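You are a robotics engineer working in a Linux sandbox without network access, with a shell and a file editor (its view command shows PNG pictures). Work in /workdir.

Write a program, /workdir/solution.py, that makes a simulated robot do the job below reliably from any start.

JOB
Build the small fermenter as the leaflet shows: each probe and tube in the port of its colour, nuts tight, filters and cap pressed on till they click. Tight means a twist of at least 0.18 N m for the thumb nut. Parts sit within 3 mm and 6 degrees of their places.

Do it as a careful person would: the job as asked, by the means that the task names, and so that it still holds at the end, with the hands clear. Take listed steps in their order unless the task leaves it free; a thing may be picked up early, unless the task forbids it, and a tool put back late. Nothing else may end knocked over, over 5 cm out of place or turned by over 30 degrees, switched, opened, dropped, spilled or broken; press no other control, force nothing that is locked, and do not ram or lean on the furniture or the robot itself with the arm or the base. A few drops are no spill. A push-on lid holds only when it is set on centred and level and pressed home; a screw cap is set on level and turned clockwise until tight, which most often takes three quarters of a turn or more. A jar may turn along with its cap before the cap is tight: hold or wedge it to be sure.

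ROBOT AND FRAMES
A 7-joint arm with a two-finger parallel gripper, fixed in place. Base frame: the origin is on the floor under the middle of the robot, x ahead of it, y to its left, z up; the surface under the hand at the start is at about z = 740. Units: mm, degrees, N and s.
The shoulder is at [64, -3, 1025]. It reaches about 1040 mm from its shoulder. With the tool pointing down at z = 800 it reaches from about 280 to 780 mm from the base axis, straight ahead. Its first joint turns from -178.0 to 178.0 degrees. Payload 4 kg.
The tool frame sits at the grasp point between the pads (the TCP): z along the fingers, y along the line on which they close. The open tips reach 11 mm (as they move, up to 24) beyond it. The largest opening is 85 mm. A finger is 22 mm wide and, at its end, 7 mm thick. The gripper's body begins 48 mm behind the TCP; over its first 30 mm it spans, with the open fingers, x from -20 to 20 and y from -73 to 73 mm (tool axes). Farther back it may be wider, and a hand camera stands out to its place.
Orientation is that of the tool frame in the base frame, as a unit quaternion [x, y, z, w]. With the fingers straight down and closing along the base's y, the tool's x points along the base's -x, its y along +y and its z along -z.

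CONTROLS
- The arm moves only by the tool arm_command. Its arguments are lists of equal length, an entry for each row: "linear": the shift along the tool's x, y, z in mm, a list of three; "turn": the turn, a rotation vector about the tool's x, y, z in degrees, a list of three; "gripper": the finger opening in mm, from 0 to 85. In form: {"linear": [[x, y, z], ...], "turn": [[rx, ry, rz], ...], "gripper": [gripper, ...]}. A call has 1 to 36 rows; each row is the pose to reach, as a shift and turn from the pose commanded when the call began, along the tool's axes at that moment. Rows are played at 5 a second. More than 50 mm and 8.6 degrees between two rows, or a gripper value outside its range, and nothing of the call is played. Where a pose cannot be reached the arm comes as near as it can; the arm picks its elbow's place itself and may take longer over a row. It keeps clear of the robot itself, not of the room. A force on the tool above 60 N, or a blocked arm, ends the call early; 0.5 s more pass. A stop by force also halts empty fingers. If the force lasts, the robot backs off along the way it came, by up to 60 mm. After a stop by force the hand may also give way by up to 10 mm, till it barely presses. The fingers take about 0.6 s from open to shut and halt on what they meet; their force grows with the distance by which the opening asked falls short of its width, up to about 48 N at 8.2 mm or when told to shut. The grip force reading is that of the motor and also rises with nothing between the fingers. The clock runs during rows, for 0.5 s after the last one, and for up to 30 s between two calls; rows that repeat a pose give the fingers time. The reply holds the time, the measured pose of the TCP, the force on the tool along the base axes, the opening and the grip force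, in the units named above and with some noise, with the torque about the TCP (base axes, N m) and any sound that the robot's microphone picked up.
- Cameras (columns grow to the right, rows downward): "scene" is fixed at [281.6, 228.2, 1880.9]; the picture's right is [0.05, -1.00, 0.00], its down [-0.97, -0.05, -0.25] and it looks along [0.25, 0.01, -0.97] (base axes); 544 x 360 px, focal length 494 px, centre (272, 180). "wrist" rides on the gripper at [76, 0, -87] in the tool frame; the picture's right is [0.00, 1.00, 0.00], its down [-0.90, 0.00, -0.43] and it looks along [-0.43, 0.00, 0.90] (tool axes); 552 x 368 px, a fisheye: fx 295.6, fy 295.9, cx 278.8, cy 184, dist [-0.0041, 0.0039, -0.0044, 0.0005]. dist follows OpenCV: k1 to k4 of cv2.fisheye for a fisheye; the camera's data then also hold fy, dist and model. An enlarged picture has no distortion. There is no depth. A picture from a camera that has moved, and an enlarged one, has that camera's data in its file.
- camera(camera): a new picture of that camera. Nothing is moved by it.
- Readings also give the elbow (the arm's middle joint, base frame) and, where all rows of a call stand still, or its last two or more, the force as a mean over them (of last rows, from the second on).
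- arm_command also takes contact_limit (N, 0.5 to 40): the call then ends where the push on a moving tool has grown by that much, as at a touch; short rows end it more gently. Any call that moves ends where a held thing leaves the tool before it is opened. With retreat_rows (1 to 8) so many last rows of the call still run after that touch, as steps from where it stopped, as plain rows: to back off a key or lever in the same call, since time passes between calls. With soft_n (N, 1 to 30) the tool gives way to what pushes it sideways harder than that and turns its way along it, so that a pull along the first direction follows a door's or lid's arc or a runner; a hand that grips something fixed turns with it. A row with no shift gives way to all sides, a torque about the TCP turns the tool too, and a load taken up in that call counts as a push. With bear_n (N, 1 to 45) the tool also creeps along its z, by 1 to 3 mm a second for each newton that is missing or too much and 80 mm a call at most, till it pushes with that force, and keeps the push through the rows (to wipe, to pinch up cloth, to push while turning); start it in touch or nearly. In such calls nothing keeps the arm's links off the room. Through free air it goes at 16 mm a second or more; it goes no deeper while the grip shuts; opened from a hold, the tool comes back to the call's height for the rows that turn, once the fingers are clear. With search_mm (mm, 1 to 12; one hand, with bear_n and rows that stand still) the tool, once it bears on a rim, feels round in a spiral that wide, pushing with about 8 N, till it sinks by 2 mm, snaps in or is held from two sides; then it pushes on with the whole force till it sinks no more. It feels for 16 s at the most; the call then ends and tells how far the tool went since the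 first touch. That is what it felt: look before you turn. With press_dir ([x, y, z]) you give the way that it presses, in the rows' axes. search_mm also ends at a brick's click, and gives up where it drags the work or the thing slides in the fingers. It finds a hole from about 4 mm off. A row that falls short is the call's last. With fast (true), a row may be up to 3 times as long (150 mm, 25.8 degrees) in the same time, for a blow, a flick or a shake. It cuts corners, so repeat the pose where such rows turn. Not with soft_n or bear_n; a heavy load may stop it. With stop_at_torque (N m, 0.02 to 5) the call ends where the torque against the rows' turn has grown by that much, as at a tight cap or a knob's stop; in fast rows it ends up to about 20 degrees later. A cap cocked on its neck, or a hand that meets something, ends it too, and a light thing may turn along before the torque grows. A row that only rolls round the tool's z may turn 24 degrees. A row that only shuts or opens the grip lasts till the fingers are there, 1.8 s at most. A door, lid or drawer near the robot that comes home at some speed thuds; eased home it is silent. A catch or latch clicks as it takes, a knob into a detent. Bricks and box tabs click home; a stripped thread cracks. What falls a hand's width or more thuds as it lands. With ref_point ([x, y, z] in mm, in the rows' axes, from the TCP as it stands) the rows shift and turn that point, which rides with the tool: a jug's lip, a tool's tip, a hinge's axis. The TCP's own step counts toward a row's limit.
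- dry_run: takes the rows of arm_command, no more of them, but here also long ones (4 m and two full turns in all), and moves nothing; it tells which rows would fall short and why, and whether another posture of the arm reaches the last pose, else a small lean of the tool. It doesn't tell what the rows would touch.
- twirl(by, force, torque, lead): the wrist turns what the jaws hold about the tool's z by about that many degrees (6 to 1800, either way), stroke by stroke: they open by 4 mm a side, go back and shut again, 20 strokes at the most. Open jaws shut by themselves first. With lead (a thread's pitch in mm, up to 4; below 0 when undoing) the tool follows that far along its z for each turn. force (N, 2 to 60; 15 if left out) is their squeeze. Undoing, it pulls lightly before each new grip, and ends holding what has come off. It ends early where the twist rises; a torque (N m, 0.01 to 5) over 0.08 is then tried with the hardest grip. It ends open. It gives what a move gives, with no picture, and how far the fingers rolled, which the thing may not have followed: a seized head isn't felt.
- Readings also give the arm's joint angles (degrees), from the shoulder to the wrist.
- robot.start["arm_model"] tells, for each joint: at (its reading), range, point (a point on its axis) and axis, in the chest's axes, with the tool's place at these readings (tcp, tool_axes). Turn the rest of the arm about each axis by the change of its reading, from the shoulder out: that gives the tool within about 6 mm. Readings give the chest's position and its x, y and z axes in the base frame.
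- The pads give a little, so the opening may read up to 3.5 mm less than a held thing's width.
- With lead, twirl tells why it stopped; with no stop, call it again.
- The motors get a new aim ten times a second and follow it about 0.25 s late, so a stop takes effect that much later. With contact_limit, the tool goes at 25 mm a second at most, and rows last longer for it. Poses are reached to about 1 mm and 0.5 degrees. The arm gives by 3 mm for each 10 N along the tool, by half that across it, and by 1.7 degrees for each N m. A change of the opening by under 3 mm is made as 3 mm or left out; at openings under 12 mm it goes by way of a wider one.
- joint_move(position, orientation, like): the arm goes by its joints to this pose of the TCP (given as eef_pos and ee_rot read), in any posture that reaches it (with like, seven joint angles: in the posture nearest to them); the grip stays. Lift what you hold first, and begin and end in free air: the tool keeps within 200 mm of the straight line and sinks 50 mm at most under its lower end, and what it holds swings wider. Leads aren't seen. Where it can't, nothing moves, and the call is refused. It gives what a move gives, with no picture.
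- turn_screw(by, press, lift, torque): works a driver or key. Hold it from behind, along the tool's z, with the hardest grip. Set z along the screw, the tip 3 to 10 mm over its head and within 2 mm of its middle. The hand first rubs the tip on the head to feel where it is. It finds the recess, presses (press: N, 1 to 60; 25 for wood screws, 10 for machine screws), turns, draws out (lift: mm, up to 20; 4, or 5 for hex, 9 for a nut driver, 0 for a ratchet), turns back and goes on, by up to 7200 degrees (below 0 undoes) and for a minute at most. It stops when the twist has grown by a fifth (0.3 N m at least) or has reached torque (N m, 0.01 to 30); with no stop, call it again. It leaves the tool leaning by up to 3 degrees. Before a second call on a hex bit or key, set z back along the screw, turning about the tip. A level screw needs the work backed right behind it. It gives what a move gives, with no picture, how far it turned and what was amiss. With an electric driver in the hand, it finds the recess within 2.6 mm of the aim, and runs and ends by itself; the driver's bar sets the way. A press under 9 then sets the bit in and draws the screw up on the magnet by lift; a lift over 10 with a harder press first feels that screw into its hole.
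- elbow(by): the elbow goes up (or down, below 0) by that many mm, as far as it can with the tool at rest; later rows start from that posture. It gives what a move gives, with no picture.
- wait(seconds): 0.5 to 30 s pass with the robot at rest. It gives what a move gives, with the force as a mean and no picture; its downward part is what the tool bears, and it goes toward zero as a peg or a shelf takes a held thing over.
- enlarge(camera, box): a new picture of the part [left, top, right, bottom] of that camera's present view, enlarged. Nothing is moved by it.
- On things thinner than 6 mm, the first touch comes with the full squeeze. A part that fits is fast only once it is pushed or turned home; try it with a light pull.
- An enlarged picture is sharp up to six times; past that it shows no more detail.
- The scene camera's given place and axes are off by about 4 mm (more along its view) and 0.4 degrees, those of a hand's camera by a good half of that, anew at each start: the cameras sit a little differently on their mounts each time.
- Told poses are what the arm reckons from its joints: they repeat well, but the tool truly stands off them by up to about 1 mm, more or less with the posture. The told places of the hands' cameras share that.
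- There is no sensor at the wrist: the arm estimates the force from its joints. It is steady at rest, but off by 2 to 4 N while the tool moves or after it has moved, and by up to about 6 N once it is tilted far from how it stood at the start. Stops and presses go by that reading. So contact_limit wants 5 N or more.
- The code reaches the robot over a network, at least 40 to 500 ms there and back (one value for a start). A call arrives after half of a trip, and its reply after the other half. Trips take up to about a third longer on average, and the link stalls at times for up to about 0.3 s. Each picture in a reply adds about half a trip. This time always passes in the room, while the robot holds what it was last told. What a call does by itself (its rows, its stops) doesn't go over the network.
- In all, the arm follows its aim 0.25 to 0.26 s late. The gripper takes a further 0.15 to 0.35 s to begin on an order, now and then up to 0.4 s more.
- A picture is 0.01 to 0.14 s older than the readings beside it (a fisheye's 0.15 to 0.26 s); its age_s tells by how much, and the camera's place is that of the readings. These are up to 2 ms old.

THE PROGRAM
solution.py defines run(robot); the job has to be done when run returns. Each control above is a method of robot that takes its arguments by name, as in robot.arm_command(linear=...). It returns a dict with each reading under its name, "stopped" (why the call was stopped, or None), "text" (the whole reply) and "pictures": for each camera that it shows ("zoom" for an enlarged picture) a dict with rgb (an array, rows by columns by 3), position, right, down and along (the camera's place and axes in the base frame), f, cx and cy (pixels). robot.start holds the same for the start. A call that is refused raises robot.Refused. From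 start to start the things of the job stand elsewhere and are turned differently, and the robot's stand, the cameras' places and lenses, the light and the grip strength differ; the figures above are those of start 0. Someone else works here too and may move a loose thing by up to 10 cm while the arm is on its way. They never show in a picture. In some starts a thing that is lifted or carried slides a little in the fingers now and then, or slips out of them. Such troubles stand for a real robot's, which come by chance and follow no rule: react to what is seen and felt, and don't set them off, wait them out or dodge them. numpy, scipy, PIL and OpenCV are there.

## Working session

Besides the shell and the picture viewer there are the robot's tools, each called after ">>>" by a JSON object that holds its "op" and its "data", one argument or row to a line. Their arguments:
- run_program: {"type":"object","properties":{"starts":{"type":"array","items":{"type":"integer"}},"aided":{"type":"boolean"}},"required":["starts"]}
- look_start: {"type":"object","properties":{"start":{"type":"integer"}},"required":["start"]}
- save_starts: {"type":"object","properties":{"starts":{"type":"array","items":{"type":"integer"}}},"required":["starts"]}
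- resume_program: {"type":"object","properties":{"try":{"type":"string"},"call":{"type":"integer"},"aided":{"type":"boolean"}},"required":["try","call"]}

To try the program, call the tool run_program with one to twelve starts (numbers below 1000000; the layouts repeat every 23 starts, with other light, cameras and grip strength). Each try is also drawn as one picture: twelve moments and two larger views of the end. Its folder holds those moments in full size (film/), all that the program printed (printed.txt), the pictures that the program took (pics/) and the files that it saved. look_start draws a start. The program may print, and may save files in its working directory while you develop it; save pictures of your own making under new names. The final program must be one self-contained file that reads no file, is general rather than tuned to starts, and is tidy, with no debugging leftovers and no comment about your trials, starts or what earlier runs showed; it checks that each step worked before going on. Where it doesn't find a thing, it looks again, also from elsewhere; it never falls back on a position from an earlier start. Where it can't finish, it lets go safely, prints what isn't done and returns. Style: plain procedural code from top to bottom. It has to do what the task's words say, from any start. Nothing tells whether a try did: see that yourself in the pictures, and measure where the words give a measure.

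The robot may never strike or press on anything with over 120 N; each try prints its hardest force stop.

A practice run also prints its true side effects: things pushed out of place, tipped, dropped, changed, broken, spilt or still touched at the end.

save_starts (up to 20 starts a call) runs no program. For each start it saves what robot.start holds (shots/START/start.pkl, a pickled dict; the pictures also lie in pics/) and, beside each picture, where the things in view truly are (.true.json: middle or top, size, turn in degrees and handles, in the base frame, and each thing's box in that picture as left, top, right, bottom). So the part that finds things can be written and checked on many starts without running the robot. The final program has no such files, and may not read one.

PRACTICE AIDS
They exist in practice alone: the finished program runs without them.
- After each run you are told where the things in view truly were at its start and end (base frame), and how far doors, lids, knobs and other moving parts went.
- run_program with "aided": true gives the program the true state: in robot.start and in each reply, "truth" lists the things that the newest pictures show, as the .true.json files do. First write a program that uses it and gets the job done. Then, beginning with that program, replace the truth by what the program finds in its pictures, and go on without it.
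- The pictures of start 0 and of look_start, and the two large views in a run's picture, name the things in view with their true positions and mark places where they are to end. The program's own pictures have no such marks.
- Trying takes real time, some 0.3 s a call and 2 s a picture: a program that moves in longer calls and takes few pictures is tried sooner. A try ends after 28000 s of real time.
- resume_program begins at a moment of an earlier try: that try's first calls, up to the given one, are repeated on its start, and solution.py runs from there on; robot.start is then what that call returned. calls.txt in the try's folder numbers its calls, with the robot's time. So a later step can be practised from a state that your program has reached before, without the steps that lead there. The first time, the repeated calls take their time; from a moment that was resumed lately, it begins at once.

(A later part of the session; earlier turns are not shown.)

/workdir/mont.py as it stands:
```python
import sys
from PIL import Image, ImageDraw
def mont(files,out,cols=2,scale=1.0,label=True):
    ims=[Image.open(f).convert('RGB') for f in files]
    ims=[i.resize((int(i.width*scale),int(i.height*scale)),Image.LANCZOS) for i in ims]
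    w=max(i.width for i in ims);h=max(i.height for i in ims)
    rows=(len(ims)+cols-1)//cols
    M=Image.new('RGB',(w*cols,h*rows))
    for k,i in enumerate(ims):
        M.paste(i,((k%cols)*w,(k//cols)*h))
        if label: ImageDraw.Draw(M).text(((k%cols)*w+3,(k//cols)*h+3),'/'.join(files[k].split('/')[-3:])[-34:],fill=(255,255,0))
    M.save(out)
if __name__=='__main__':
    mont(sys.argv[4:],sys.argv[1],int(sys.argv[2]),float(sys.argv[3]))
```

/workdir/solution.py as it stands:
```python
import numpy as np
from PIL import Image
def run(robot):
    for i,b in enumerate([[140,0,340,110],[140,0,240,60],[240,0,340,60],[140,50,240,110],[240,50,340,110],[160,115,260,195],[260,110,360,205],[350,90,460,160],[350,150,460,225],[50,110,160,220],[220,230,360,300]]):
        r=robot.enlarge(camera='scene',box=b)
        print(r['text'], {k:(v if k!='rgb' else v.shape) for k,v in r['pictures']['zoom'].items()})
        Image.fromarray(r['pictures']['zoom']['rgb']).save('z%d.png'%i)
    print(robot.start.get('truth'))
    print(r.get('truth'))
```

View /workdir/v/a.png

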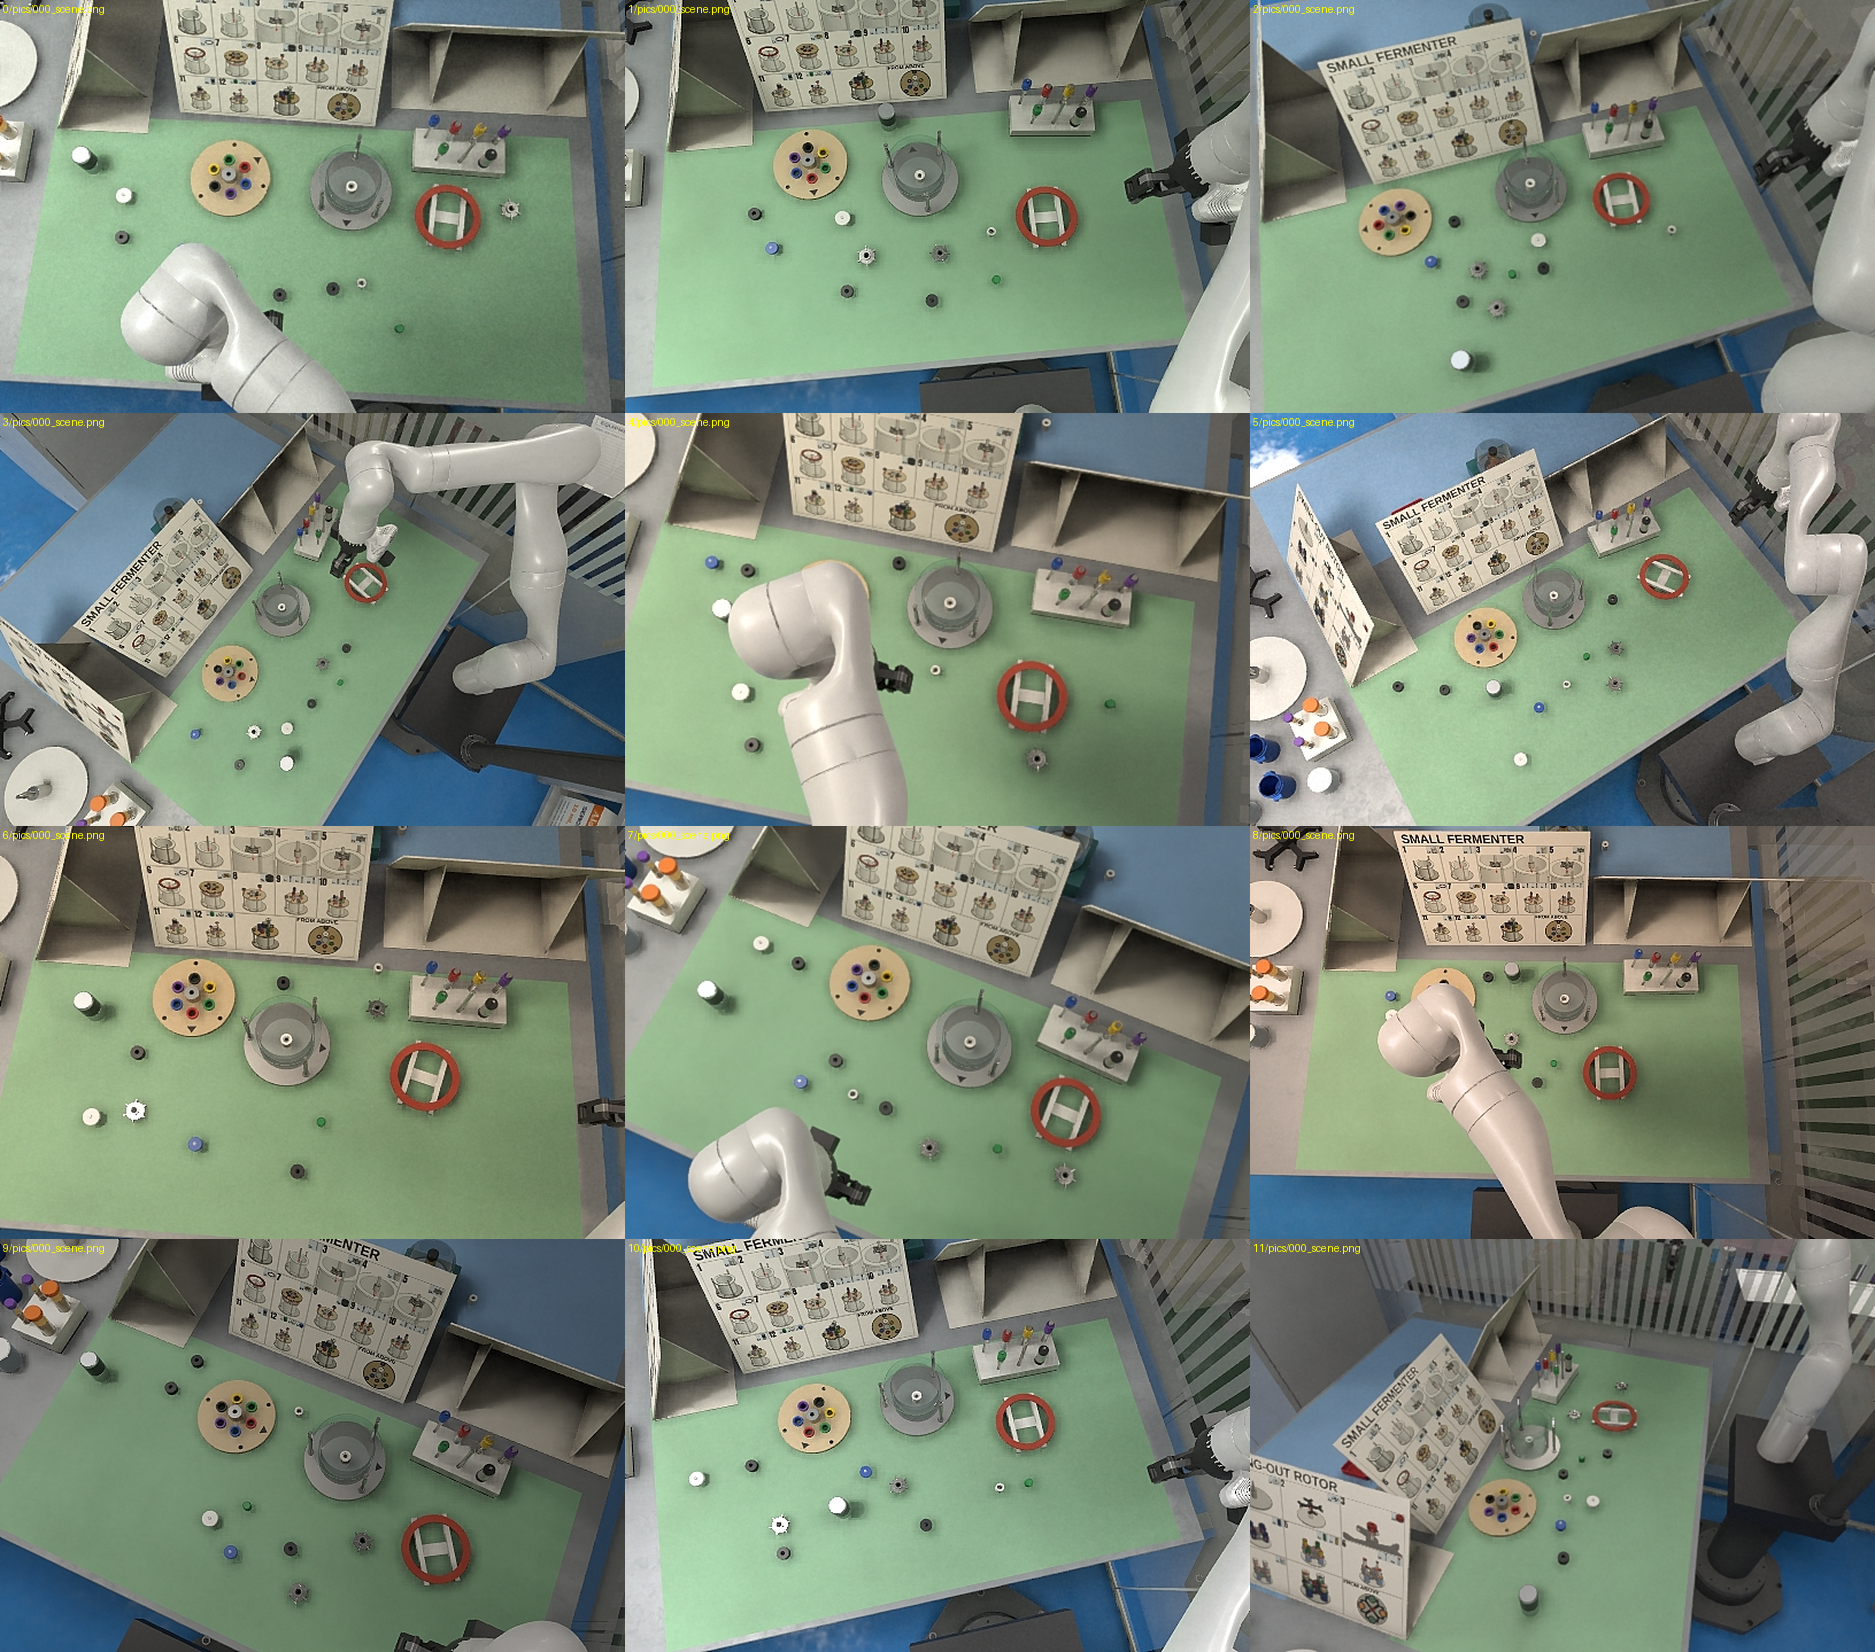

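View /workdir/v/b.png

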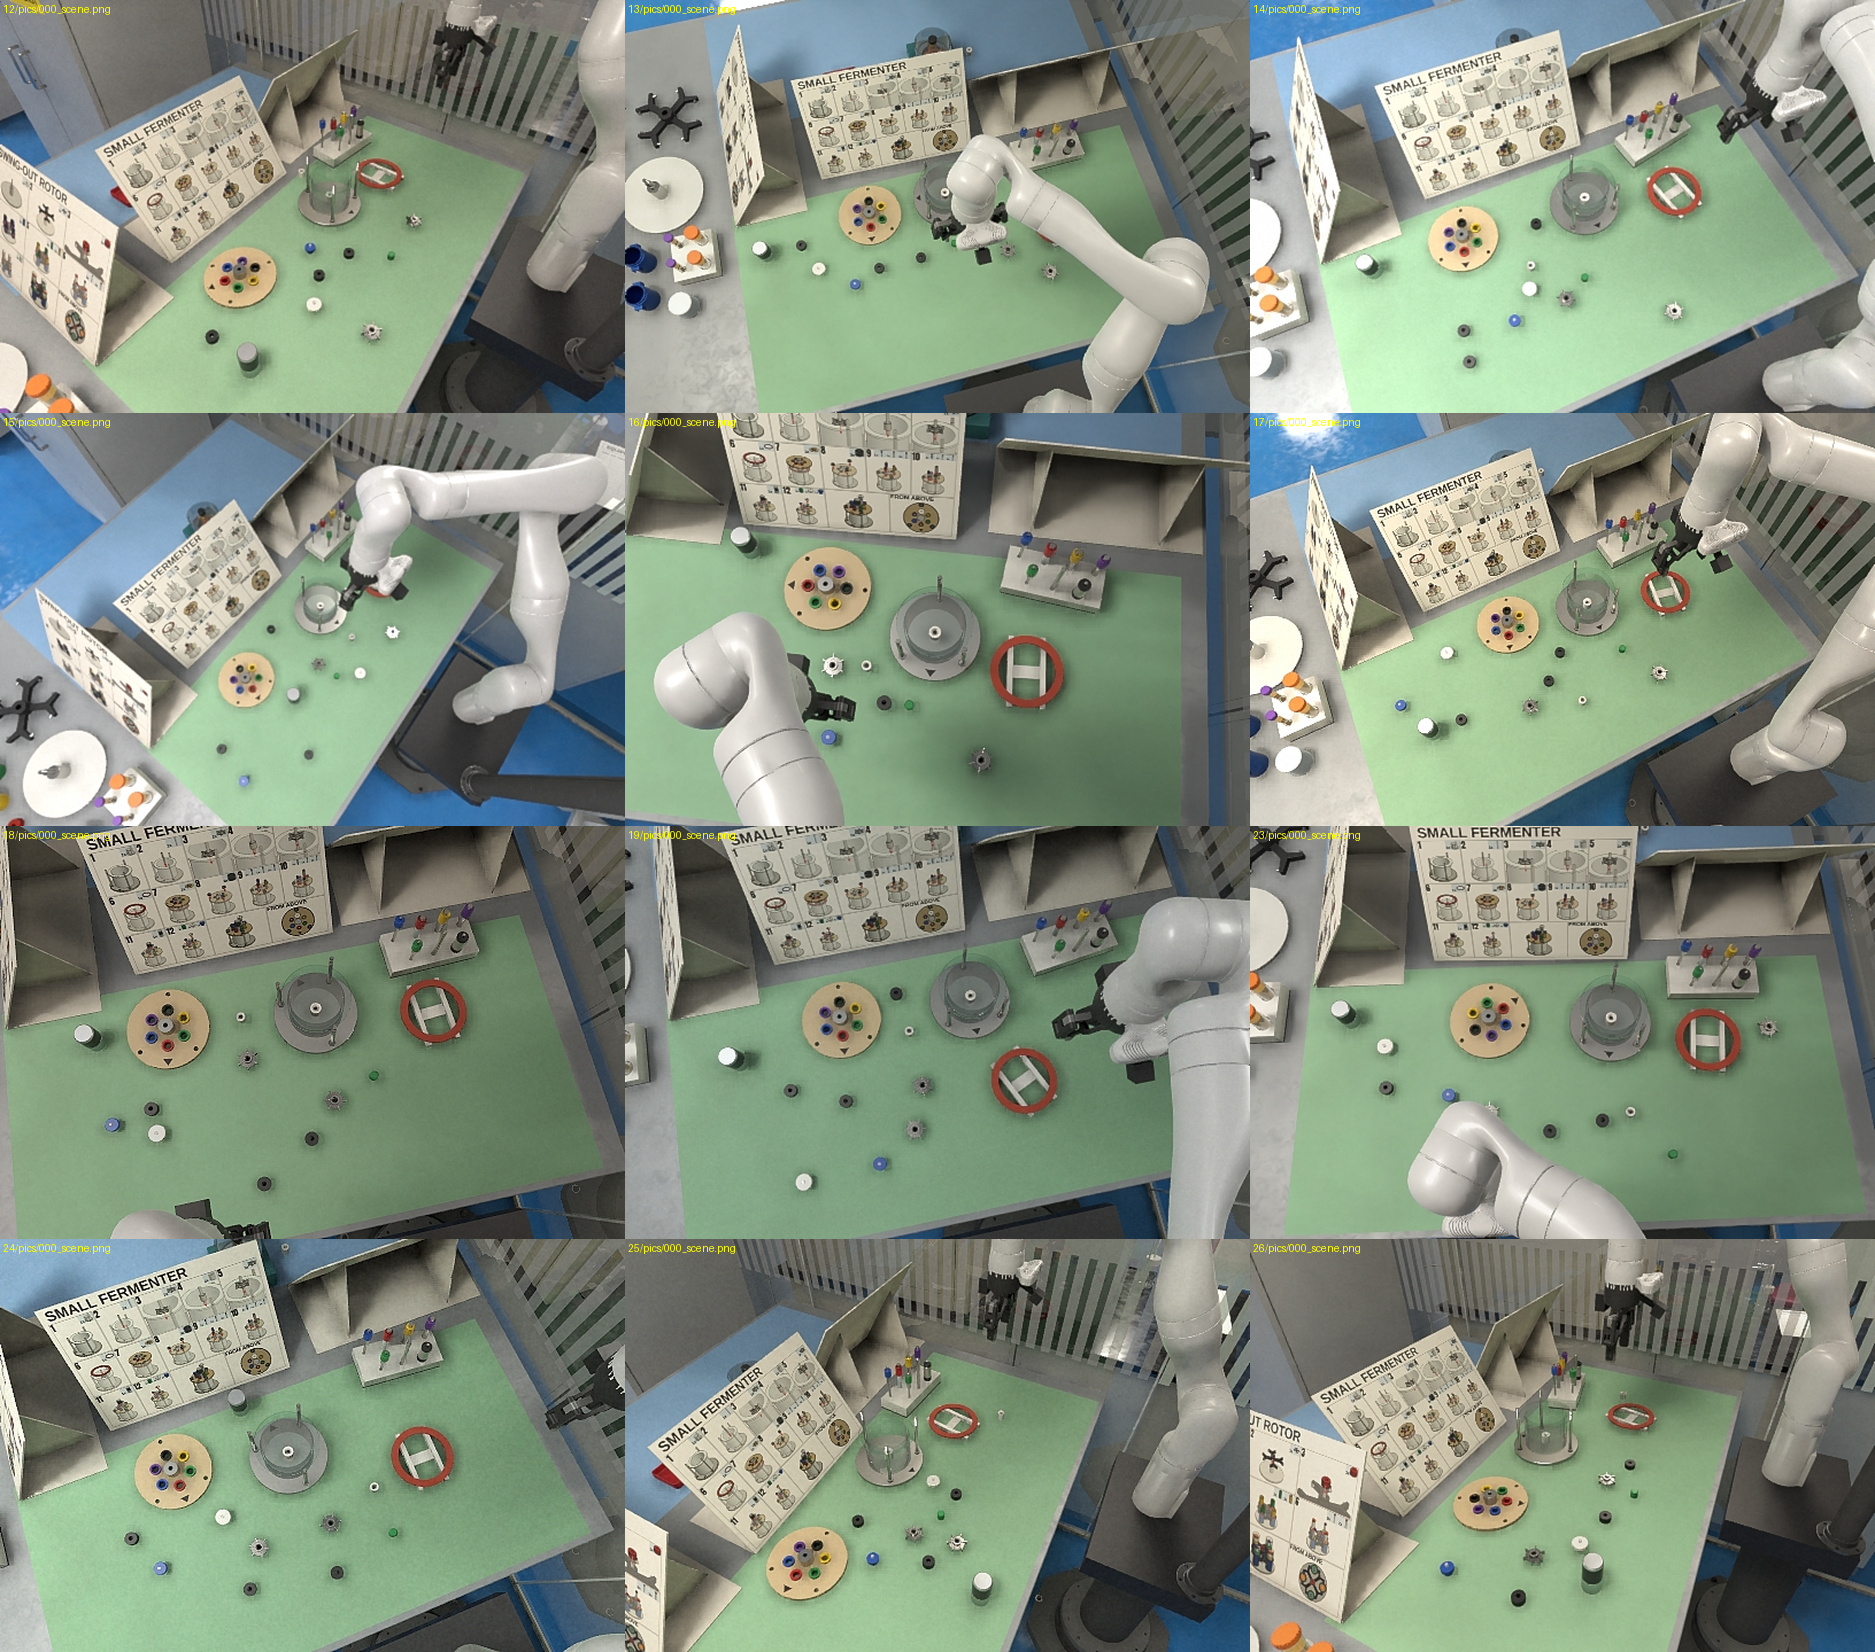

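```bash
cd /workdir; cat > stats.py <<'E'
import json,pickle,glob,numpy as np,collections
D=collections.defaultdict(list)
for s in sorted(int(x.split('/')[1]) for x in glob.glob('shots/*')):
    st=pickle.load(open(f'shots/{s}/start.pkl','rb'))
    T={}
    for c in ['scene','wrist']:
        for t in json.load(open(f'shots/{s}/pics/000_{c}.true.json'))['things']:
            T[(t['name'],tuple(t['centre']))]=t
    for t in T.values(): D[t['name']].append((s,t))
    g=lambda n:[ (t['centre'],t['yaw']) for t in T.values() if t['name']==n]
    sc=st['pictures']['scene'];w=st['pictures']['wrist']
    print(s,len(T),st['eef_pos'],'V',g('fermenter vessel'),'P',g('head plate'),'sh',g('stirrer shaft'),'cam',sc['position'],sc['f'],sc['rgb'].shape,w['f'],w.get('model'),w['rgb'].shape,st['chest position'])
for n,l in D.items():
    c=np.array([t['centre'] for s,t in l]);print(n,len(l),c.min(0),c.max(0),set(tuple(t['size']) for s,t in l), 'r',np.hypot(c[:,0]-60,c[:,1]).min().round(),np.hypot(c[:,0]-60,c[:,1]).max().round())
E
python3 stats.py
```

```text
0 16 [309.9, 339.3, 1078.2] V [([603.0, 162.0, 808.0], -96.0)] P [([619.0, 414.0, 756.0], 38.0)] sh [([669.0, -58.0, 812.0], -92.0)] cam [ 281.6  228.2 1880.9] 494.5 (360, 544, 3) 295.6 fisheye (368, 552, 3) [-0.1, -0.0, 1024.7]
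1 16 [423.7, -178.5, 1105.5] V [([593.0, 179.0, 808.0], 99.0)] P [([652.0, 420.0, 756.0], -85.0)] sh [([690.0, -128.0, 812.0], -95.0)] cam [ 247.9  168.8 1812. ] 434.7 (360, 544, 3) 295.6 fisheye (368, 552, 3) [-0.2, -0.0, 1024.7]
2 16 [434.9, -224.4, 1058.3] V [([674.0, 175.0, 808.0], -97.0)] P [([678.0, 495.0, 756.0], -177.0)] sh [([727.0, -78.0, 812.0], -94.0)] cam [ 183.9  238.1 1757.3] 409.6 (360, 544, 3) 295.6 fisheye (368, 552, 3) [0.0, 0.1, 1024.8]
3 16 [508.8, 1.3, 1006.0] V [([631.0, 146.0, 808.0], 87.0)] P [([643.0, 391.0, 756.0], -72.0)] sh [([674.0, -138.0, 812.0], -76.0)] cam [ 366.8  372.  1810.3] 317.2 (360, 544, 3) 295.6 fisheye (368, 552, 3) [-0.0, -0.1, 1024.6]
4 16 [427.7, 169.2, 1101.2] V [([641.0, 80.0, 808.0], -92.0)] P [([612.0, 322.0, 756.0], 2.0)] sh [([679.0, -172.0, 812.0], -89.0)] cam [ 338.8   43.8 1831.5] 494.5 (360, 544, 3) 295.6 fisheye (368, 552, 3) [0.0, 0.2, 1024.6]
5 16 [496.3, -221.7, 1027.1] V [([646.0, 224.0, 808.0], -79.0)] P [([650.0, 433.0, 756.0], -84.0)] sh [([691.0, -42.0, 812.0], -99.0)] cam [ 156.5  512.6 2182.5] 494.5 (360, 544, 3) 295.6 fisheye (368, 552, 3) [0.0, 0.0, 1024.9]
6 16 [465.0, -280.7, 1022.6] V [([620.0, 212.0, 808.0], -4.0)] P [([704.0, 407.0, 756.0], -86.0)] sh [([704.0, -118.0, 812.0], -91.0)] cam [ 323.   146.9 1817.9] 494.5 (360, 544, 3) 295.6 fisheye (368, 552, 3) [0.0, -0.0, 1024.6]
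7 16 [276.6, 335.7, 1030.9] V [([604.0, 235.0, 808.0], -81.0)] P [([648.0, 475.0, 756.0], -80.0)] sh [([673.0, 21.0, 812.0], -92.0)] cam [ 318.   182.5 1841.6] 491.4 (360, 544, 3) 295.6 fisheye (368, 552, 3) [0.0, -0.0, 1024.8]
8 16 [435.7, 147.7, 1064.9] V [([634.0, 5.0, 808.0], -89.0)] P [([638.0, 318.0, 756.0], -91.0)] sh [([678.0, -240.0, 812.0], -88.0)] cam [ 350.     2.9 1838.9] 376.9 (360, 544, 3) 295.6 fisheye (368, 552, 3) [0.0, -0.1, 1024.6]
9 16 [315.5, -274.9, 1100.2] V [([612.0, -31.0, 808.0], 11.0)] P [([611.0, 218.0, 756.0], -7.0)] sh [([684.0, -247.0, 812.0], -93.0)] cam [ 296.9 -102.2 1820.4] 472.4 (360, 544, 3) 295.6 fisheye (368, 552, 3) [-0.1, 0.1, 1024.6]
10 16 [357.2, -272.7, 1088.6] V [([680.0, 94.0, 808.0], -3.0)] P [([688.0, 331.0, 756.0], -116.0)] sh [([707.0, -150.0, 812.0], -90.0)] cam [ 270.3  136.  1848.4] 443.2 (360, 544, 3) 295.6 fisheye (368, 552, 3) [0.1, -0.0, 1024.8]
11 16 [447.6, -308.5, 1063.4] V [([714.0, 197.0, 808.0], 91.0)] P [([706.0, 403.0, 756.0], -98.0)] sh [([710.0, -95.0, 812.0], -96.0)] cam [ 402.9  880.1 1541.1] 336.9 (360, 544, 3) 295.6 fisheye (368, 552, 3) [0.1, 0.0, 1024.8]
12 16 [476.7, -260.0, 998.5] V [([600.0, 105.0, 808.0], -90.0)] P [([630.0, 424.0, 756.0], 156.0)] sh [([682.0, -126.0, 812.0], -98.0)] cam [ 177.5  772.2 1505.3] 350.6 (360, 544, 3) 295.6 fisheye (368, 552, 3) [-0.0, 0.1, 1024.8]
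13 16 [448.0, 93.1, 1094.0] V [([656.0, 84.0, 808.0], 171.0)] P [([655.0, 290.0, 756.0], -98.0)] sh [([689.0, -218.0, 812.0], -89.0)] cam [ 139.3  234.9 2179.9] 494.5 (360, 544, 3) 295.6 fisheye (368, 552, 3) [-0.0, 0.1, 1024.9]
14 16 [510.1, -69.3, 1038.8] V [([612.0, 215.0, 808.0], -87.0)] P [([641.0, 518.0, 756.0], -103.0)] sh [([690.0, -32.0, 812.0], -79.0)] cam [ 169.   472.9 1810.3] 416.9 (360, 544, 3) 295.6 fisheye (368, 552, 3) [0.0, -0.2, 1024.8]
15 16 [458.0, 40.4, 1067.0] V [([586.0, 15.0, 808.0], -95.0)] P [([626.0, 329.0, 756.0], -108.0)] sh [([693.0, -226.0, 812.0], -94.0)] cam [ 310.7  412.9 1828. ] 321.5 (360, 544, 3) 295.6 fisheye (368, 552, 3) [-0.1, -0.1, 1024.9]
16 16 [441.5, 317.2, 1001.0] V [([623.0, 161.0, 808.0], -90.0)] P [([694.0, 375.0, 756.0], -178.0)] sh [([731.0, -46.0, 812.0], -97.0)] cam [ 381.4  127.  1778.4] 494.5 (360, 544, 3) 295.6 fisheye (368, 552, 3) [-0.2, -0.0, 1024.7]
17 16 [445.7, 22.2, 1070.2] V [([586.0, 149.0, 808.0], -90.0)] P [([637.0, 360.0, 756.0], -110.0)] sh [([689.0, -66.0, 812.0], -87.0)] cam [ 101.3  458.9 1826.8] 395.1 (360, 544, 3) 295.6 fisheye (368, 552, 3) [-0.1, -0.1, 1024.7]
18 16 [246.9, 387.5, 1075.3] V [([616.0, 175.0, 808.0], 105.0)] P [([644.0, 472.0, 756.0], -98.0)] sh [([683.0, -84.0, 812.0], -87.0)] cam [ 296.4  252.3 1825.5] 483.4 (360, 544, 3) 295.6 fisheye (368, 552, 3) [0.0, -0.1, 1024.7]
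19 16 [454.5, -69.8, 1093.6] V [([627.0, 61.0, 808.0], -91.0)] P [([639.0, 334.0, 756.0], -94.0)] sh [([681.0, -175.0, 812.0], -82.0)] cam [ 324.5  194.  1824. ] 462.2 (360, 544, 3) 295.6 fisheye (368, 552, 3) [-0.1, -0.1, 1024.7]
23 16 [273.0, 370.1, 1018.7] V [([603.0, 162.0, 808.0], -96.0)] P [([619.0, 414.0, 756.0], 38.0)] sh [([669.0, -58.0, 812.0], -92.0)] cam [ 213.   275.3 1866.3] 494.5 (360, 544, 3) 295.6 fisheye (368, 552, 3) [-0.1, 0.0, 1024.7]
24 16 [400.0, -225.6, 1110.1] V [([593.0, 179.0, 808.0], 99.0)] P [([652.0, 420.0, 756.0], -85.0)] sh [([690.0, -128.0, 812.0], -95.0)] cam [ 316.2  239.8 1820.6] 448.4 (360, 544, 3) 295.6 fisheye (368, 552, 3) [-0.1, -0.1, 1024.7]
25 16 [527.8, -128.5, 1003.7] V [([674.0, 174.0, 808.0], -97.0)] P [([679.0, 495.0, 756.0], -177.0)] sh [([727.0, -78.0, 812.0], -94.0)] cam [ 237.   783.2 1586.6] 384.9 (360, 544, 3) 295.6 fisheye (368, 552, 3) [-0.1, 0.0, 1024.8]
26 16 [475.9, 83.5, 1020.4] V [([631.0, 146.0, 808.0], 87.0)] P [([643.0, 391.0, 756.0], -72.0)] sh [([674.0, -138.0, 812.0], -76.0)] cam [ 213.7  916.1 1393.7] 358.8 (360, 544, 3) 295.6 fisheye (368, 552, 3) [0.0, -0.1, 1024.8]
27 16 [401.7, -181.9, 1108.3] V [([641.0, 79.0, 808.0], -92.0)] P [([612.0, 322.0, 756.0], 2.0)] sh [([679.0, -172.0, 812.0], -89.0)] cam [ 178.7  290.7 1782.4] 418.1 (360, 544, 3) 295.6 fisheye (368, 552, 3) [0.1, 0.1, 1024.6]
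28 16 [425.9, 239.1, 1108.9] V [([646.0, 224.0, 808.0], -79.0)] P [([650.0, 433.0, 756.0], -84.0)] sh [([691.0, -42.0, 812.0], -99.0)] cam [  -9.8  110.6 2117.6] 494.5 (360, 544, 3) 295.6 fisheye (368, 552, 3) [0.2, -0.1, 1024.7]
29 16 [541.1, 51.2, 1018.1] V [([620.0, 212.0, 808.0], -4.0)] P [([704.0, 407.0, 756.0], -86.0)] sh [([704.0, -118.0, 812.0], -91.0)] cam [  77.3  823.5 1360. ] 375.5 (360, 544, 3) 295.6 fisheye (368, 552, 3) [-0.0, 0.0, 1024.8]
30 16 [457.2, 51.3, 1050.8] V [([604.0, 235.0, 808.0], -81.0)] P [([648.0, 475.0, 756.0], -80.0)] sh [([673.0, 21.0, 812.0], -92.0)] cam [ 226.   300.3 1835. ] 446.1 (360, 544, 3) 295.6 fisheye (368, 552, 3) [-0.2, -0.2, 1024.8]
31 16 [441.9, 126.8, 1030.8] V [([634.0, 5.0, 808.0], -89.0)] P [([638.0, 318.0, 756.0], -91.0)] sh [([678.0, -240.0, 812.0], -88.0)] cam [ 339.1 -139.  1814.5] 494.5 (360, 544, 3) 295.6 fisheye (368, 552, 3) [-0.0, -0.1, 1024.9]
32 16 [475.4, 5.4, 1008.3] V [([612.0, -31.0, 808.0], 11.0)] P [([611.0, 218.0, 756.0], -7.0)] sh [([684.0, -247.0, 812.0], -93.0)] cam [  81.2   86.1 2140.8] 494.5 (360, 544, 3) 295.6 fisheye (368, 552, 3) [-0.3, -0.0, 1024.7]
33 16 [449.4, 95.7, 1106.1] V [([680.0, 94.0, 808.0], -3.0)] P [([688.0, 331.0, 756.0], -116.0)] sh [([707.0, -150.0, 812.0], -90.0)] cam [ 303.2  462.8 1819.9] 351.0 (360, 544, 3) 295.6 fisheye (368, 552, 3) [-0.0, 0.1, 1024.6]
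34 16 [510.0, -188.1, 1046.6] V [([714.0, 197.0, 808.0], 91.0)] P [([706.0, 402.0, 756.0], -98.0)] sh [([710.0, -95.0, 812.0], -96.0)] cam [ 407.2  238.7 1823.1] 404.1 (360, 544, 3) 295.6 fisheye (368, 552, 3) [-0.2, -0.0, 1024.6]
35 16 [413.8, -341.4, 1095.8] V [([600.0, 105.0, 808.0], -90.0)] P [([630.0, 424.0, 756.0], 156.0)] sh [([682.0, -126.0, 812.0], -98.0)] cam [ 159.5   67.8 1812.7] 494.5 (360, 544, 3) 295.6 fisheye (368, 552, 3) [0.1, 0.0, 1024.8]
36 16 [487.6, -95.2, 1057.6] V [([656.0, 84.0, 808.0], 171.0)] P [([655.0, 291.0, 756.0], -98.0)] sh [([689.0, -218.0, 812.0], -89.0)] cam [ 190.1  486.3 2146.3] 494.5 (360, 544, 3) 295.6 fisheye (368, 552, 3) [-0.1, -0.0, 1024.8]
37 16 [448.0, 102.2, 1071.5] V [([612.0, 215.0, 808.0], -87.0)] P [([641.0, 518.0, 756.0], -103.0)] sh [([690.0, -32.0, 812.0], -79.0)] cam [ 324.6  351.5 1867.1] 445.3 (360, 544, 3) 295.6 fisheye (368, 552, 3) [0.1, 0.0, 1024.8]
38 16 [484.8, 246.0, 1061.2] V [([586.0, 15.0, 808.0], -95.0)] P [([626.0, 329.0, 756.0], -108.0)] sh [([693.0, -226.0, 812.0], -94.0)] cam [ 215.4 -370.4 1705.8] 447.4 (360, 544, 3) 295.6 fisheye (368, 552, 3) [0.1, -0.1, 1024.9]
39 16 [247.7, 387.3, 1094.6] V [([623.0, 161.0, 808.0], -90.0)] P [([694.0, 375.0, 756.0], -178.0)] sh [([731.0, -46.0, 812.0], -97.0)] cam [ 217.5  245.3 1757.6] 467.4 (360, 544, 3) 295.6 fisheye (368, 552, 3) [0.0, 0.0, 1024.9]
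40 16 [363.4, 390.1, 1005.2] V [([586.0, 149.0, 808.0], -90.0)] P [([637.0, 360.0, 756.0], -110.0)] sh [([689.0, -66.0, 812.0], -87.0)] cam [ 312.   294.1 1899.1] 370.6 (360, 544, 3) 295.6 fisheye (368, 552, 3) [0.0, -0.0, 1024.5]
41 16 [452.1, -145.3, 1081.7] V [([616.0, 175.0, 808.0], 105.0)] P [([644.0, 472.0, 756.0], -98.0)] sh [([683.0, -84.0, 812.0], -87.0)] cam [ 170.1  847.  1504.9] 361.5 (360, 544, 3) 295.6 fisheye (368, 552, 3) [-0.1, 0.0, 1024.9]
42 16 [494.1, 37.4, 1006.6] V [([627.0, 61.0, 808.0], -91.0)] P [([639.0, 334.0, 756.0], -94.0)] sh [([681.0, -175.0, 812.0], -82.0)] cam [ 240.9  704.7 1611.3] 328.1 (360, 544, 3) 295.6 fisheye (368, 552, 3) [-0.0, -0.1, 1024.9]
fermenter vessel 40 [586. -31. 808.] [714. 235. 808.] {(170.0, 170.0, 136.0)} r 526.0 683.0
stirrer shaft 40 [ 669. -247.  812.] [731.  21. 812.] {(8.0, 8.0, 134.0)} r 612.0 673.0
impeller 80 [ 288. -166.  749.] [706. 486. 749.] {(44.0, 39.0, 18.0)} r 269.0 647.0
spacer sleeve 40 [ 360. -186.  750.] [791. 403. 750.] {(18.0, 17.0, 20.0)} r 377.0 732.0
gasket ring 40 [ 436. -264.  754.] [590.  14. 754.] {(134.0, 134.0, 5.0)} r 376.0 534.0
head plate 40 [611. 218. 756.] [706. 518. 756.] {(165.0, 165.0, 32.0)} r 593.0 793.0
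air sparger 40 [ 705. -178.  811.] [789.  90. 811.] {(18.0, 18.0, 131.0)} r 648.0 729.0
harvest tube 40 [ 663. -199.  803.] [737.  69. 803.] {(18.0, 18.0, 116.0)} r 610.0 677.0
acidity probe 40 [ 715. -225.  801.] [782.  43. 801.] {(18.0, 18.0, 112.0)} r 658.0 723.0
oxygen probe 40 [ 716. -273.  801.] [776.  -5. 801.] {(18.0, 18.0, 112.0)} r 660.0 725.0
temperature probe 40 [ 715. -321.  801.] [770. -53. 801.] {(18.0, 18.0, 112.0)} r 660.0 742.0
exhaust condenser 40 [ 667. -295.  793.] [726. -27. 793.] {(23.0, 23.0, 95.0)} r 612.0 688.0
stirrer motor 40 [328. 137. 776.] [756. 741. 776.] {(38.0, 38.0, 72.0)} r 481.0 938.0
thumb nut 80 [309.  -4. 747.] [747. 688. 747.] {(26.0, 26.0, 15.0)} r 319.0 905.0
```

```bash
cd /workdir; mkdir -p dev; cat > dev/lib0.py <<'E'
import numpy as np, time, pickle
from PIL import Image
from scipy.spatial.transform import Rotation as Rot
SH=np.array([60.,0.,1025.])
S={}
def note(r):
    S['p']=np.array(r['eef_pos'],float);S['R']=Rot.from_quat(r['ee_rot']).as_matrix();S['r']=r
    return r
def hand(az,tilt=0.,roll=0.):
    # camera on the side az; fingers lean toward az by tilt
    base=np.array([[1,0,0],[0,-1,0],[0,0,-1.]])
    return Rot.from_euler('z',az,degrees=True).as_matrix()@Rot.from_euler('y',-tilt,degrees=True).as_matrix()@base@Rot.from_euler('z',roll,degrees=True).as_matrix()
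def azim(p): return np.degrees(np.arctan2(p[1]-SH[1],p[0]-SH[0]))
def move(p,R=None,grip=None,step=35.,hold=1,**kw):
    rb=S['robot'];p=np.array(p,float);R=S['R'] if R is None else R
    if grip is not None:S['g']=grip
    d=S['R'].T@(p-S['p']);w=Rot.from_matrix(S['R'].T@R).as_rotvec(degrees=True)
    n=int(max(1,np.ceil(np.linalg.norm(d)/step),np.ceil(np.linalg.norm(w)/7.)))
    f=list(np.arange(1,n+1)/n)+[1.]*hold
    return note(rb.arm_command(linear=[(d*k).tolist() for k in f],turn=[(w*k).tolist() for k in f],gripper=[S['g']]*len(f),**kw))
def jmove(p,R,like=None):
    kw={} if like is None else {'like':like}
    return note(S['robot'].joint_move(position=list(map(float,p)),orientation=Rot.from_matrix(R).as_quat().tolist(),**kw))
def init(robot):
    S['robot']=robot;S['g']=85.;note(robot.start)
def proj(c,P):
    q=(np.array(P,float)-c['position']);x=q@c['right'];y=q@c['down'];z=q@c['along']
    if c.get('model')=='fisheye':
        r=np.hypot(x,y);t=np.arctan2(r,z);k=c['dist'];td=t*(1+k[0]*t**2+k[1]*t**4+k[2]*t**6+k[3]*t**8);s=td/np.maximum(r,1e-9)
        return np.stack([c['f']*x*s+c['cx'],c['fy']*y*s+c['cy']],-1)
    return np.stack([c['f']*x/z+c['cx'],c['f']*y/z+c['cy']],-1)
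E
cat > dev/e1.py <<'E'
def run(robot):
    init(robot)
    t=time.time()
    p=[450,200,1050]
    r=jmove(p,hand(azim(p),0),like=[27,20,0,80,0,80,0]);print(r['text'],list(r.keys()),time.time()-t);t=time.time()
    r=move([450,200,1000]);print(r['text'],list(r.keys()),list(r['pictures'].keys()),time.time()-t);t=time.time()
    r=move([500,200,1000],hand(azim(p),25));print(r['text'],time.time()-t);t=time.time()
    r=move([500,200,1000],hand(azim(p),25));print(r['text'],time.time()-t);t=time.time()
    r=robot.camera(camera='wrist');print(r['text'],list(r.keys()),time.time()-t);t=time.time()
    for b in ([0,0,552,368],[138,92,414,276],[0,0,184,122],[230,150,322,211]):
        r=robot.enlarge(camera='wrist',box=b);print(r['text'],{k:(v if k!='rgb' else v.shape) for k,v in r['pictures']['zoom'].items()},time.time()-t);t=time.time()
    for g in (40,20,0):
        r=move(S['p'],grip=g,hold=3);print(r['text'])
        r=robot.camera(camera='wrist')
    print(robot.dry_run(linear=[[0,0,400]],turn=[[0,0,0]],gripper=[50]))
E
cat dev/lib0.py dev/e1.py > solution.py
```

```text
(no output)
```

>>> {"op": "run_program", "data": {
  "starts": [0],
  "aided": true
}}

```text
start 0: the program ran to its end; ended at 19 s after 16 calls; force stops 0; side effects: none; picture: runs/005_start0/film.png
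truly, at the start (base frame, mm): fermenter vessel middle [603.0, 162.0, 808.0], turned -96.0 degrees; stirrer shaft middle [669.0, -58.0, 812.0], turned -92.0 degrees; impeller middle [421.0, 414.0, 749.0], turned 115.0 degrees; impeller middle [579.0, -166.0, 749.0], turned -56.0 degrees; spacer sleeve middle [412.0, 135.0, 750.0], turned -161.0 degrees; gasket ring middle [557.0, -37.0, 754.0], turned -96.0 degrees; head plate middle [619.0, 414.0, 756.0], turned 38.0 degrees; air sparger middle [720.0, 12.0, 811.0], turned -92.0 degrees; harvest tube middle [670.0, -10.0, 803.0], turned -92.0 degrees; acidity probe middle [717.0, -35.0, 801.0], turned -92.0 degrees; oxygen probe middle [716.0, -83.0, 801.0], turned -92.0 degrees; temperature probe middle [715.0, -131.0, 801.0], turned -92.0 degrees; exhaust condenser middle [667.0, -106.0, 793.0], turned -92.0 degrees; stirrer motor middle [632.0, 705.0, 776.0], turned 111.0 degrees; thumb nut middle [398.0, 190.0, 747.0], turned 23.0 degrees; thumb nut middle [480.0, 622.0, 747.0], turned 14.0 degrees
truly, at the end (base frame, mm): fermenter vessel middle [603.0, 162.0, 808.0], turned -96.0 degrees; stirrer shaft middle [669.0, -58.0, 812.0], turned -92.0 degrees; impeller middle [421.0, 414.0, 749.0], turned 115.0 degrees; impeller middle [579.0, -166.0, 749.0], turned -56.0 degrees; gasket ring middle [557.0, -37.0, 754.0], turned -96.0 degrees; head plate middle [619.0, 414.0, 756.0], turned 38.0 degrees; air sparger middle [720.0, 12.0, 811.0], turned -92.0 degrees; harvest tube middle [670.0, -10.0, 803.0], turned -92.0 degrees; acidity probe middle [717.0, -35.0, 801.0], turned -92.0 degrees; oxygen probe middle [716.0, -83.0, 801.0], turned -92.0 degrees; temperature probe middle [715.0, -131.0, 801.0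], turned -92.0 degrees; exhaust condenser middle [667.0, -106.0, 793.0], turned -92.0 degrees; stirrer motor middle [632.0, 705.0, 776.0], turned 111.0 degrees; thumb nut middle [398.0, 190.0, 747.0], turned 23.0 degrees; thumb nut middle [480.0, 622.0, 747.0], turned 14.0 degrees; thumb nut middle [381.0, 295.0, 747.0], turned -172.0 degrees
, -230.0]
chest position: [-0.1, -0.0, 1024.7]
chest axes: [[1.0, 0.0, 0.0], [0.0, 1.0, 0.0], [0.0, 0.0, 1.0]]
{'stopped': None, 'text': 'every row is in reach', 'every row is in reach': '', 'truth': [{'name': 'fermenter vessel', 'centre': [603.0, 162.0, 808.0], 'size': [170.0, 170.0, 136.0], 'yaw': -96.0, 'tilt': 0, 'foot_top_z': [740.0, 876.0]}, {'name': 'stirrer shaft', 'centre': [669.0, -58.0, 812.0], 'size': [8.0, 8.0, 134.0], 'yaw': -92.0, 'tilt': 0, 'foot_top_z': [745.0, 879.0]}, {'name': 'impeller', 'centre': [421.0, 414.0, 749.0], 'size': [44.0, 39.0, 18.0], 'yaw': 115.0, 'tilt': 0, 'foot_top_z': [740.0, 758.0]}, {'name': 'impeller', 'centre': [579.0, -166.0, 749.0], 'size': [44.0, 39.0, 18.0], 'yaw': -56.0, 'tilt': 0, 'foot_top_z': [740.0, 758.0]}, {'name': 'spacer sleeve', 'centre': [412.0, 135.0, 750.0], 'size': [18.0, 17.0, 20.0], 'yaw': -161.0, 'tilt': 0, 'foot_top_z': [740.0, 760.0]}, {'name': 'gasket ring', 'centre': [557.0, -37.0, 754.0], 'size': [134.0, 134.0, 5.0], 'yaw': -96.0, 'tilt': 0, 'foot_top_z': [752.0, 757.0]}, {'name': 'head plate', 'centre': [619.0, 414.0, 756.0], 'size': [165.0, 165.0, 32.0], 'yaw': 38.0, 'tilt': 0, 'foot_top_z': [740.0, 772.0]}, {'name': 'air sparger', 'centre': [720.0, 12.0, 811.0], 'size': [18.0, 18.0, 131.0], 'yaw': -92.0, 'tilt': 1, 'foot_top_z': [745.0, 876.0]}, {'name': 'harvest tube', 'centre': [670.0, -10.0, 803.0], 'size': [18.0, 18.0, 116.0], 'yaw': -92.0, 'tilt': 0, 'foot_top_z':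 [745.0, 861.0]}, {'name': 'acidity probe', 'centre': [717.0, -35.0, 801.0], 'size': [18.0, 18.0, 112.0], 'yaw': -92.0, 'tilt': 0, 'foot_top_z': [745.0, 857.0]}, {'name': 'oxygen probe', 'centre': [716.0, -83.0, 801.0], 'size': [18.0, 18.0, 112.0], 'yaw': -92.0, 'tilt': 0, 'foot_top_z': [745.0, 857.0]}, {'name': 'temperature probe', 'centre': [715.0, -131.0, 801.0], 'size': [18.0, 18.0, 112.0], 'yaw': -92.0, 'tilt': 0, 'foot_top_z': [745.0, 857.0]}, {'name': 'exhaust condenser', 'centre': [667.0, -106.0, 793.0], 'size': [23.0, 23.0, 95.0], 'yaw': -92.0, 'tilt': 0, 'foot_top_z': [746.0, 841.0]}, {'name': 'stirrer motor', 'centre': [632.0, 705.0, 776.0], 'size': [38.0, 38.0, 72.0], 'yaw': 111.0, 'tilt': 0, 'foot_top_z': [740.0, 812.0]}, {'name': 'thumb nut', 'centre': [398.0, 190.0, 747.0], 'size': [26.0, 26.0, 15.0], 'yaw': 23.0, 'tilt': 0, 'foot_top_z': [740.0, 755.0]}, {'name': 'thumb nut', 'centre': [480.0, 622.0, 747.0], 'size': [26.0, 26.0, 15.0], 'yaw': 14.0, 'tilt': 0, 'foot_top_z': [740.0, 755.0]}], 'pictures': {}}
```

```bash
cd /workdir; R=runs/005_start0; grep -v "^chest\|^elbow\|^moment" $R/printed.txt | cut -c1-420 | head -90; cat $R/calls.txt; ls $R/pics/*.png; python3 mont.py v/a.png 3 1.1 $(ls $R/pics/*.png | tail -n +3)
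```

```text
clock: 7.1
eef_pos: [449.8, 200.2, 1049.8]
ee_rot: [0.972, 0.234, 0.0, 0.0]
force: [-0.3, -0.4, -0.6]
opening: 85.2
grip_force: 0.0
joint angles: [25.1, 18.2, -2.8, 83.9, 0.9, 78.0, -0.9]
clock: 8.4
eef_pos: [450.2, 200.1, 1000.0]
ee_rot: [0.972, 0.234, 0.0, 0.0]
force: [1.2, 0.4, -0.6]
opening: 85.2
grip_force: 0.0
joint angles: [24.9, 20.1, -2.9, 90.5, 1.1, 69.4, -1.0]
joints allow a turn about the tool's z of: [230.0, -230.0]
clock: 10.2
eef_pos: [499.5, 199.8, 1000.2]
ee_rot: [0.949, 0.23, 0.21, -0.05]
force: [0.2, 0.7, -0.5]
opening: 85.2
grip_force: 0.0
joint angles: [20.4, 11.1, -3.4, 108.9, -1.4, 35.2, 4.5]
joints allow a turn about the tool's z of: [240.0, -230.0]
clock: 11.2
eef_pos: [500.6, 199.9, 1000.2]
ee_rot: [0.949, 0.23, 0.21, -0.05]
force: [0.8, 1.9, -0.5]
opening: 85.2
grip_force: 0.1
joint angles: [20.3, 11.2, -3.4, 108.7, -1.4, 35.2, 4.6]
joints allow a turn about the tool's z of: [240.0, -230.0]
taken ['stopped', 'text', 'taken', 'truth', 'pictures'] 1.0427281856536865
0.44 times; it has an f, cx and cy of its own {'position': array([ 528.8,  214.2, 1111.9]), 'right': array([ 0.4567, -0.8896,  0.002 ]), 'down': array([-0.8896, -0.4567,  0.0103]), 'along': array([-0.0082, -0.0064, -1.    ]), 'f': 128.7, 'cx': 275.8, 'cy': 275.8, 'age_s': 0.186, 'rgb': (552, 552, 3)} 0.7487170696258545
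1.78 times; it has an f, cx and cy of its own {'position': array([ 528.8,  214.2, 1111.9]), 'right': array([ 0.4567, -0.8896,  0.002 ]), 'down': array([-0.8896, -0.4567,  0.0103]), 'along': array([-0.0082, -0.0064, -1.    ]), 'f': 527.1, 'cx': 282.4, 'cy': 275.8, 'age_s': 0.187, 'rgb': (552, 552, 3)} 0.6660995483398438
0.97 times; it has an f, cx and cy of its own {'position': array([ 528.8,  214.2, 1111.9]), 'right': array([ 0.4567, -0.8896,  0.002 ]), 'down': array([-0.8896, -0.4567,  0.0103]), 'along': array([-0.0082, -0.0064, -1.    ]), 'f': 286.9, 'cx': 615.1, 'cy': 615.1, 'age_s': 0.188, 'rgb': (552, 552, 3)} 0.6692285537719727
5.92 times; it has an f, cx and cy of its own {'position': array([ 528.8,  214.2, 1111.9]), 'right': array([ 0.4567, -0.8896,  0.002 ]), 'down': array([-0.8896, -0.4567,  0.0102]), 'along': array([-0.0082, -0.0064, -1.    ]), 'f': 1750.0, 'cx': 293.0, 'cy': 296.9, 'age_s': 0.176, 'rgb': (552, 552, 3)} 0.6404907703399658
clock: 14.2
eef_pos: [500.5, 199.9, 1000.2]
ee_rot: [0.949, 0.23, 0.21, -0.05]
force: [0.8, 2.1, -0.5]
mean force: [0.76, 2.05, -0.5]
opening: 40.0
grip_force: 0.1
joint angles: [20.3, 11.2, -3.4, 108.7, -1.4, 35.2, 4.6]
joints allow a turn about the tool's z of: [240.0, -230.0]
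clock: 16.2
eef_pos: [500.5, 199.9, 1000.2]
ee_rot: [0.949, 0.23, 0.21, -0.05]
force: [0.8, 2.1, -0.6]
mean force: [0.76, 2.05, -0.5]
opening: 20.0
grip_force: 0.0
joint angles: [20.3, 11.2, -3.4, 108.7, -1.4, 35.2, 4.6]
joints allow a turn about the tool's z of: [240.0, -230.0]
clock: 18.3
eef_pos: [500.5, 199.9, 1000.2]
ee_rot: [0.949, 0.23, 0.21, -0.05]
force: [0.9, 2.1, -0.6]
mean force: [0.75, 2.08, -0.5]
opening: 0.0
grip_force: 38.8
joint angles: [20.3, 11.2, -3.4, 108.7, -1.4, 35.2, 4.6]
joints allow a turn about the tool's z of: [240.0, -230.0]
{'stopped': None, 'text': 'every row is in reach', 'every row is in reach': '', 'truth': [{'name': 'fermenter vessel', 'centre': [603.0, 162.0, 808.0], 'size': [170.0, 170.0, 136.0], 'yaw': -96.0, 'tilt': 0, 'foot_top_z': [740.0, 876.0]}, {'name': 'stirrer shaft', 'centre': [669.0, -58.0, 812.0], 'size': [8.0, 8.0, 134.0], 'yaw': -92.0, 'tilt': 0, 'foot_top_z': [745.0, 879.0]}, {'name': 'impeller', 'centre': [421.0, 
1 7.1 s joint_move
2 8.4 s arm_command
3 10.2 s arm_command
4 11.2 s arm_command
5 11.3 s camera
6 11.5 s enlarge
7 11.7 s enlarge
8 11.9 s enlarge
9 12.1 s enlarge
10 14.2 s arm_command
11 14.3 s camera
12 16.2 s arm_command
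13 16.4 s camera
14 18.3 s arm_command
15 18.4 s camera
16 18.6 s dry_run
runs/005_start0/pics/000_scene.png
runs/005_start0/pics/000_wrist.png
runs/005_start0/pics/006_wrist.png
runs/005_start0/pics/007_zoom.png
runs/005_start0/pics/008_zoom.png
runs/005_start0/pics/009_zoom.png
runs/005_start0/pics/010_zoom.png
runs/005_start0/pics/013_wrist.png
runs/005_start0/pics/015_wrist.png
runs/005_start0/pics/017_wrist.png
```

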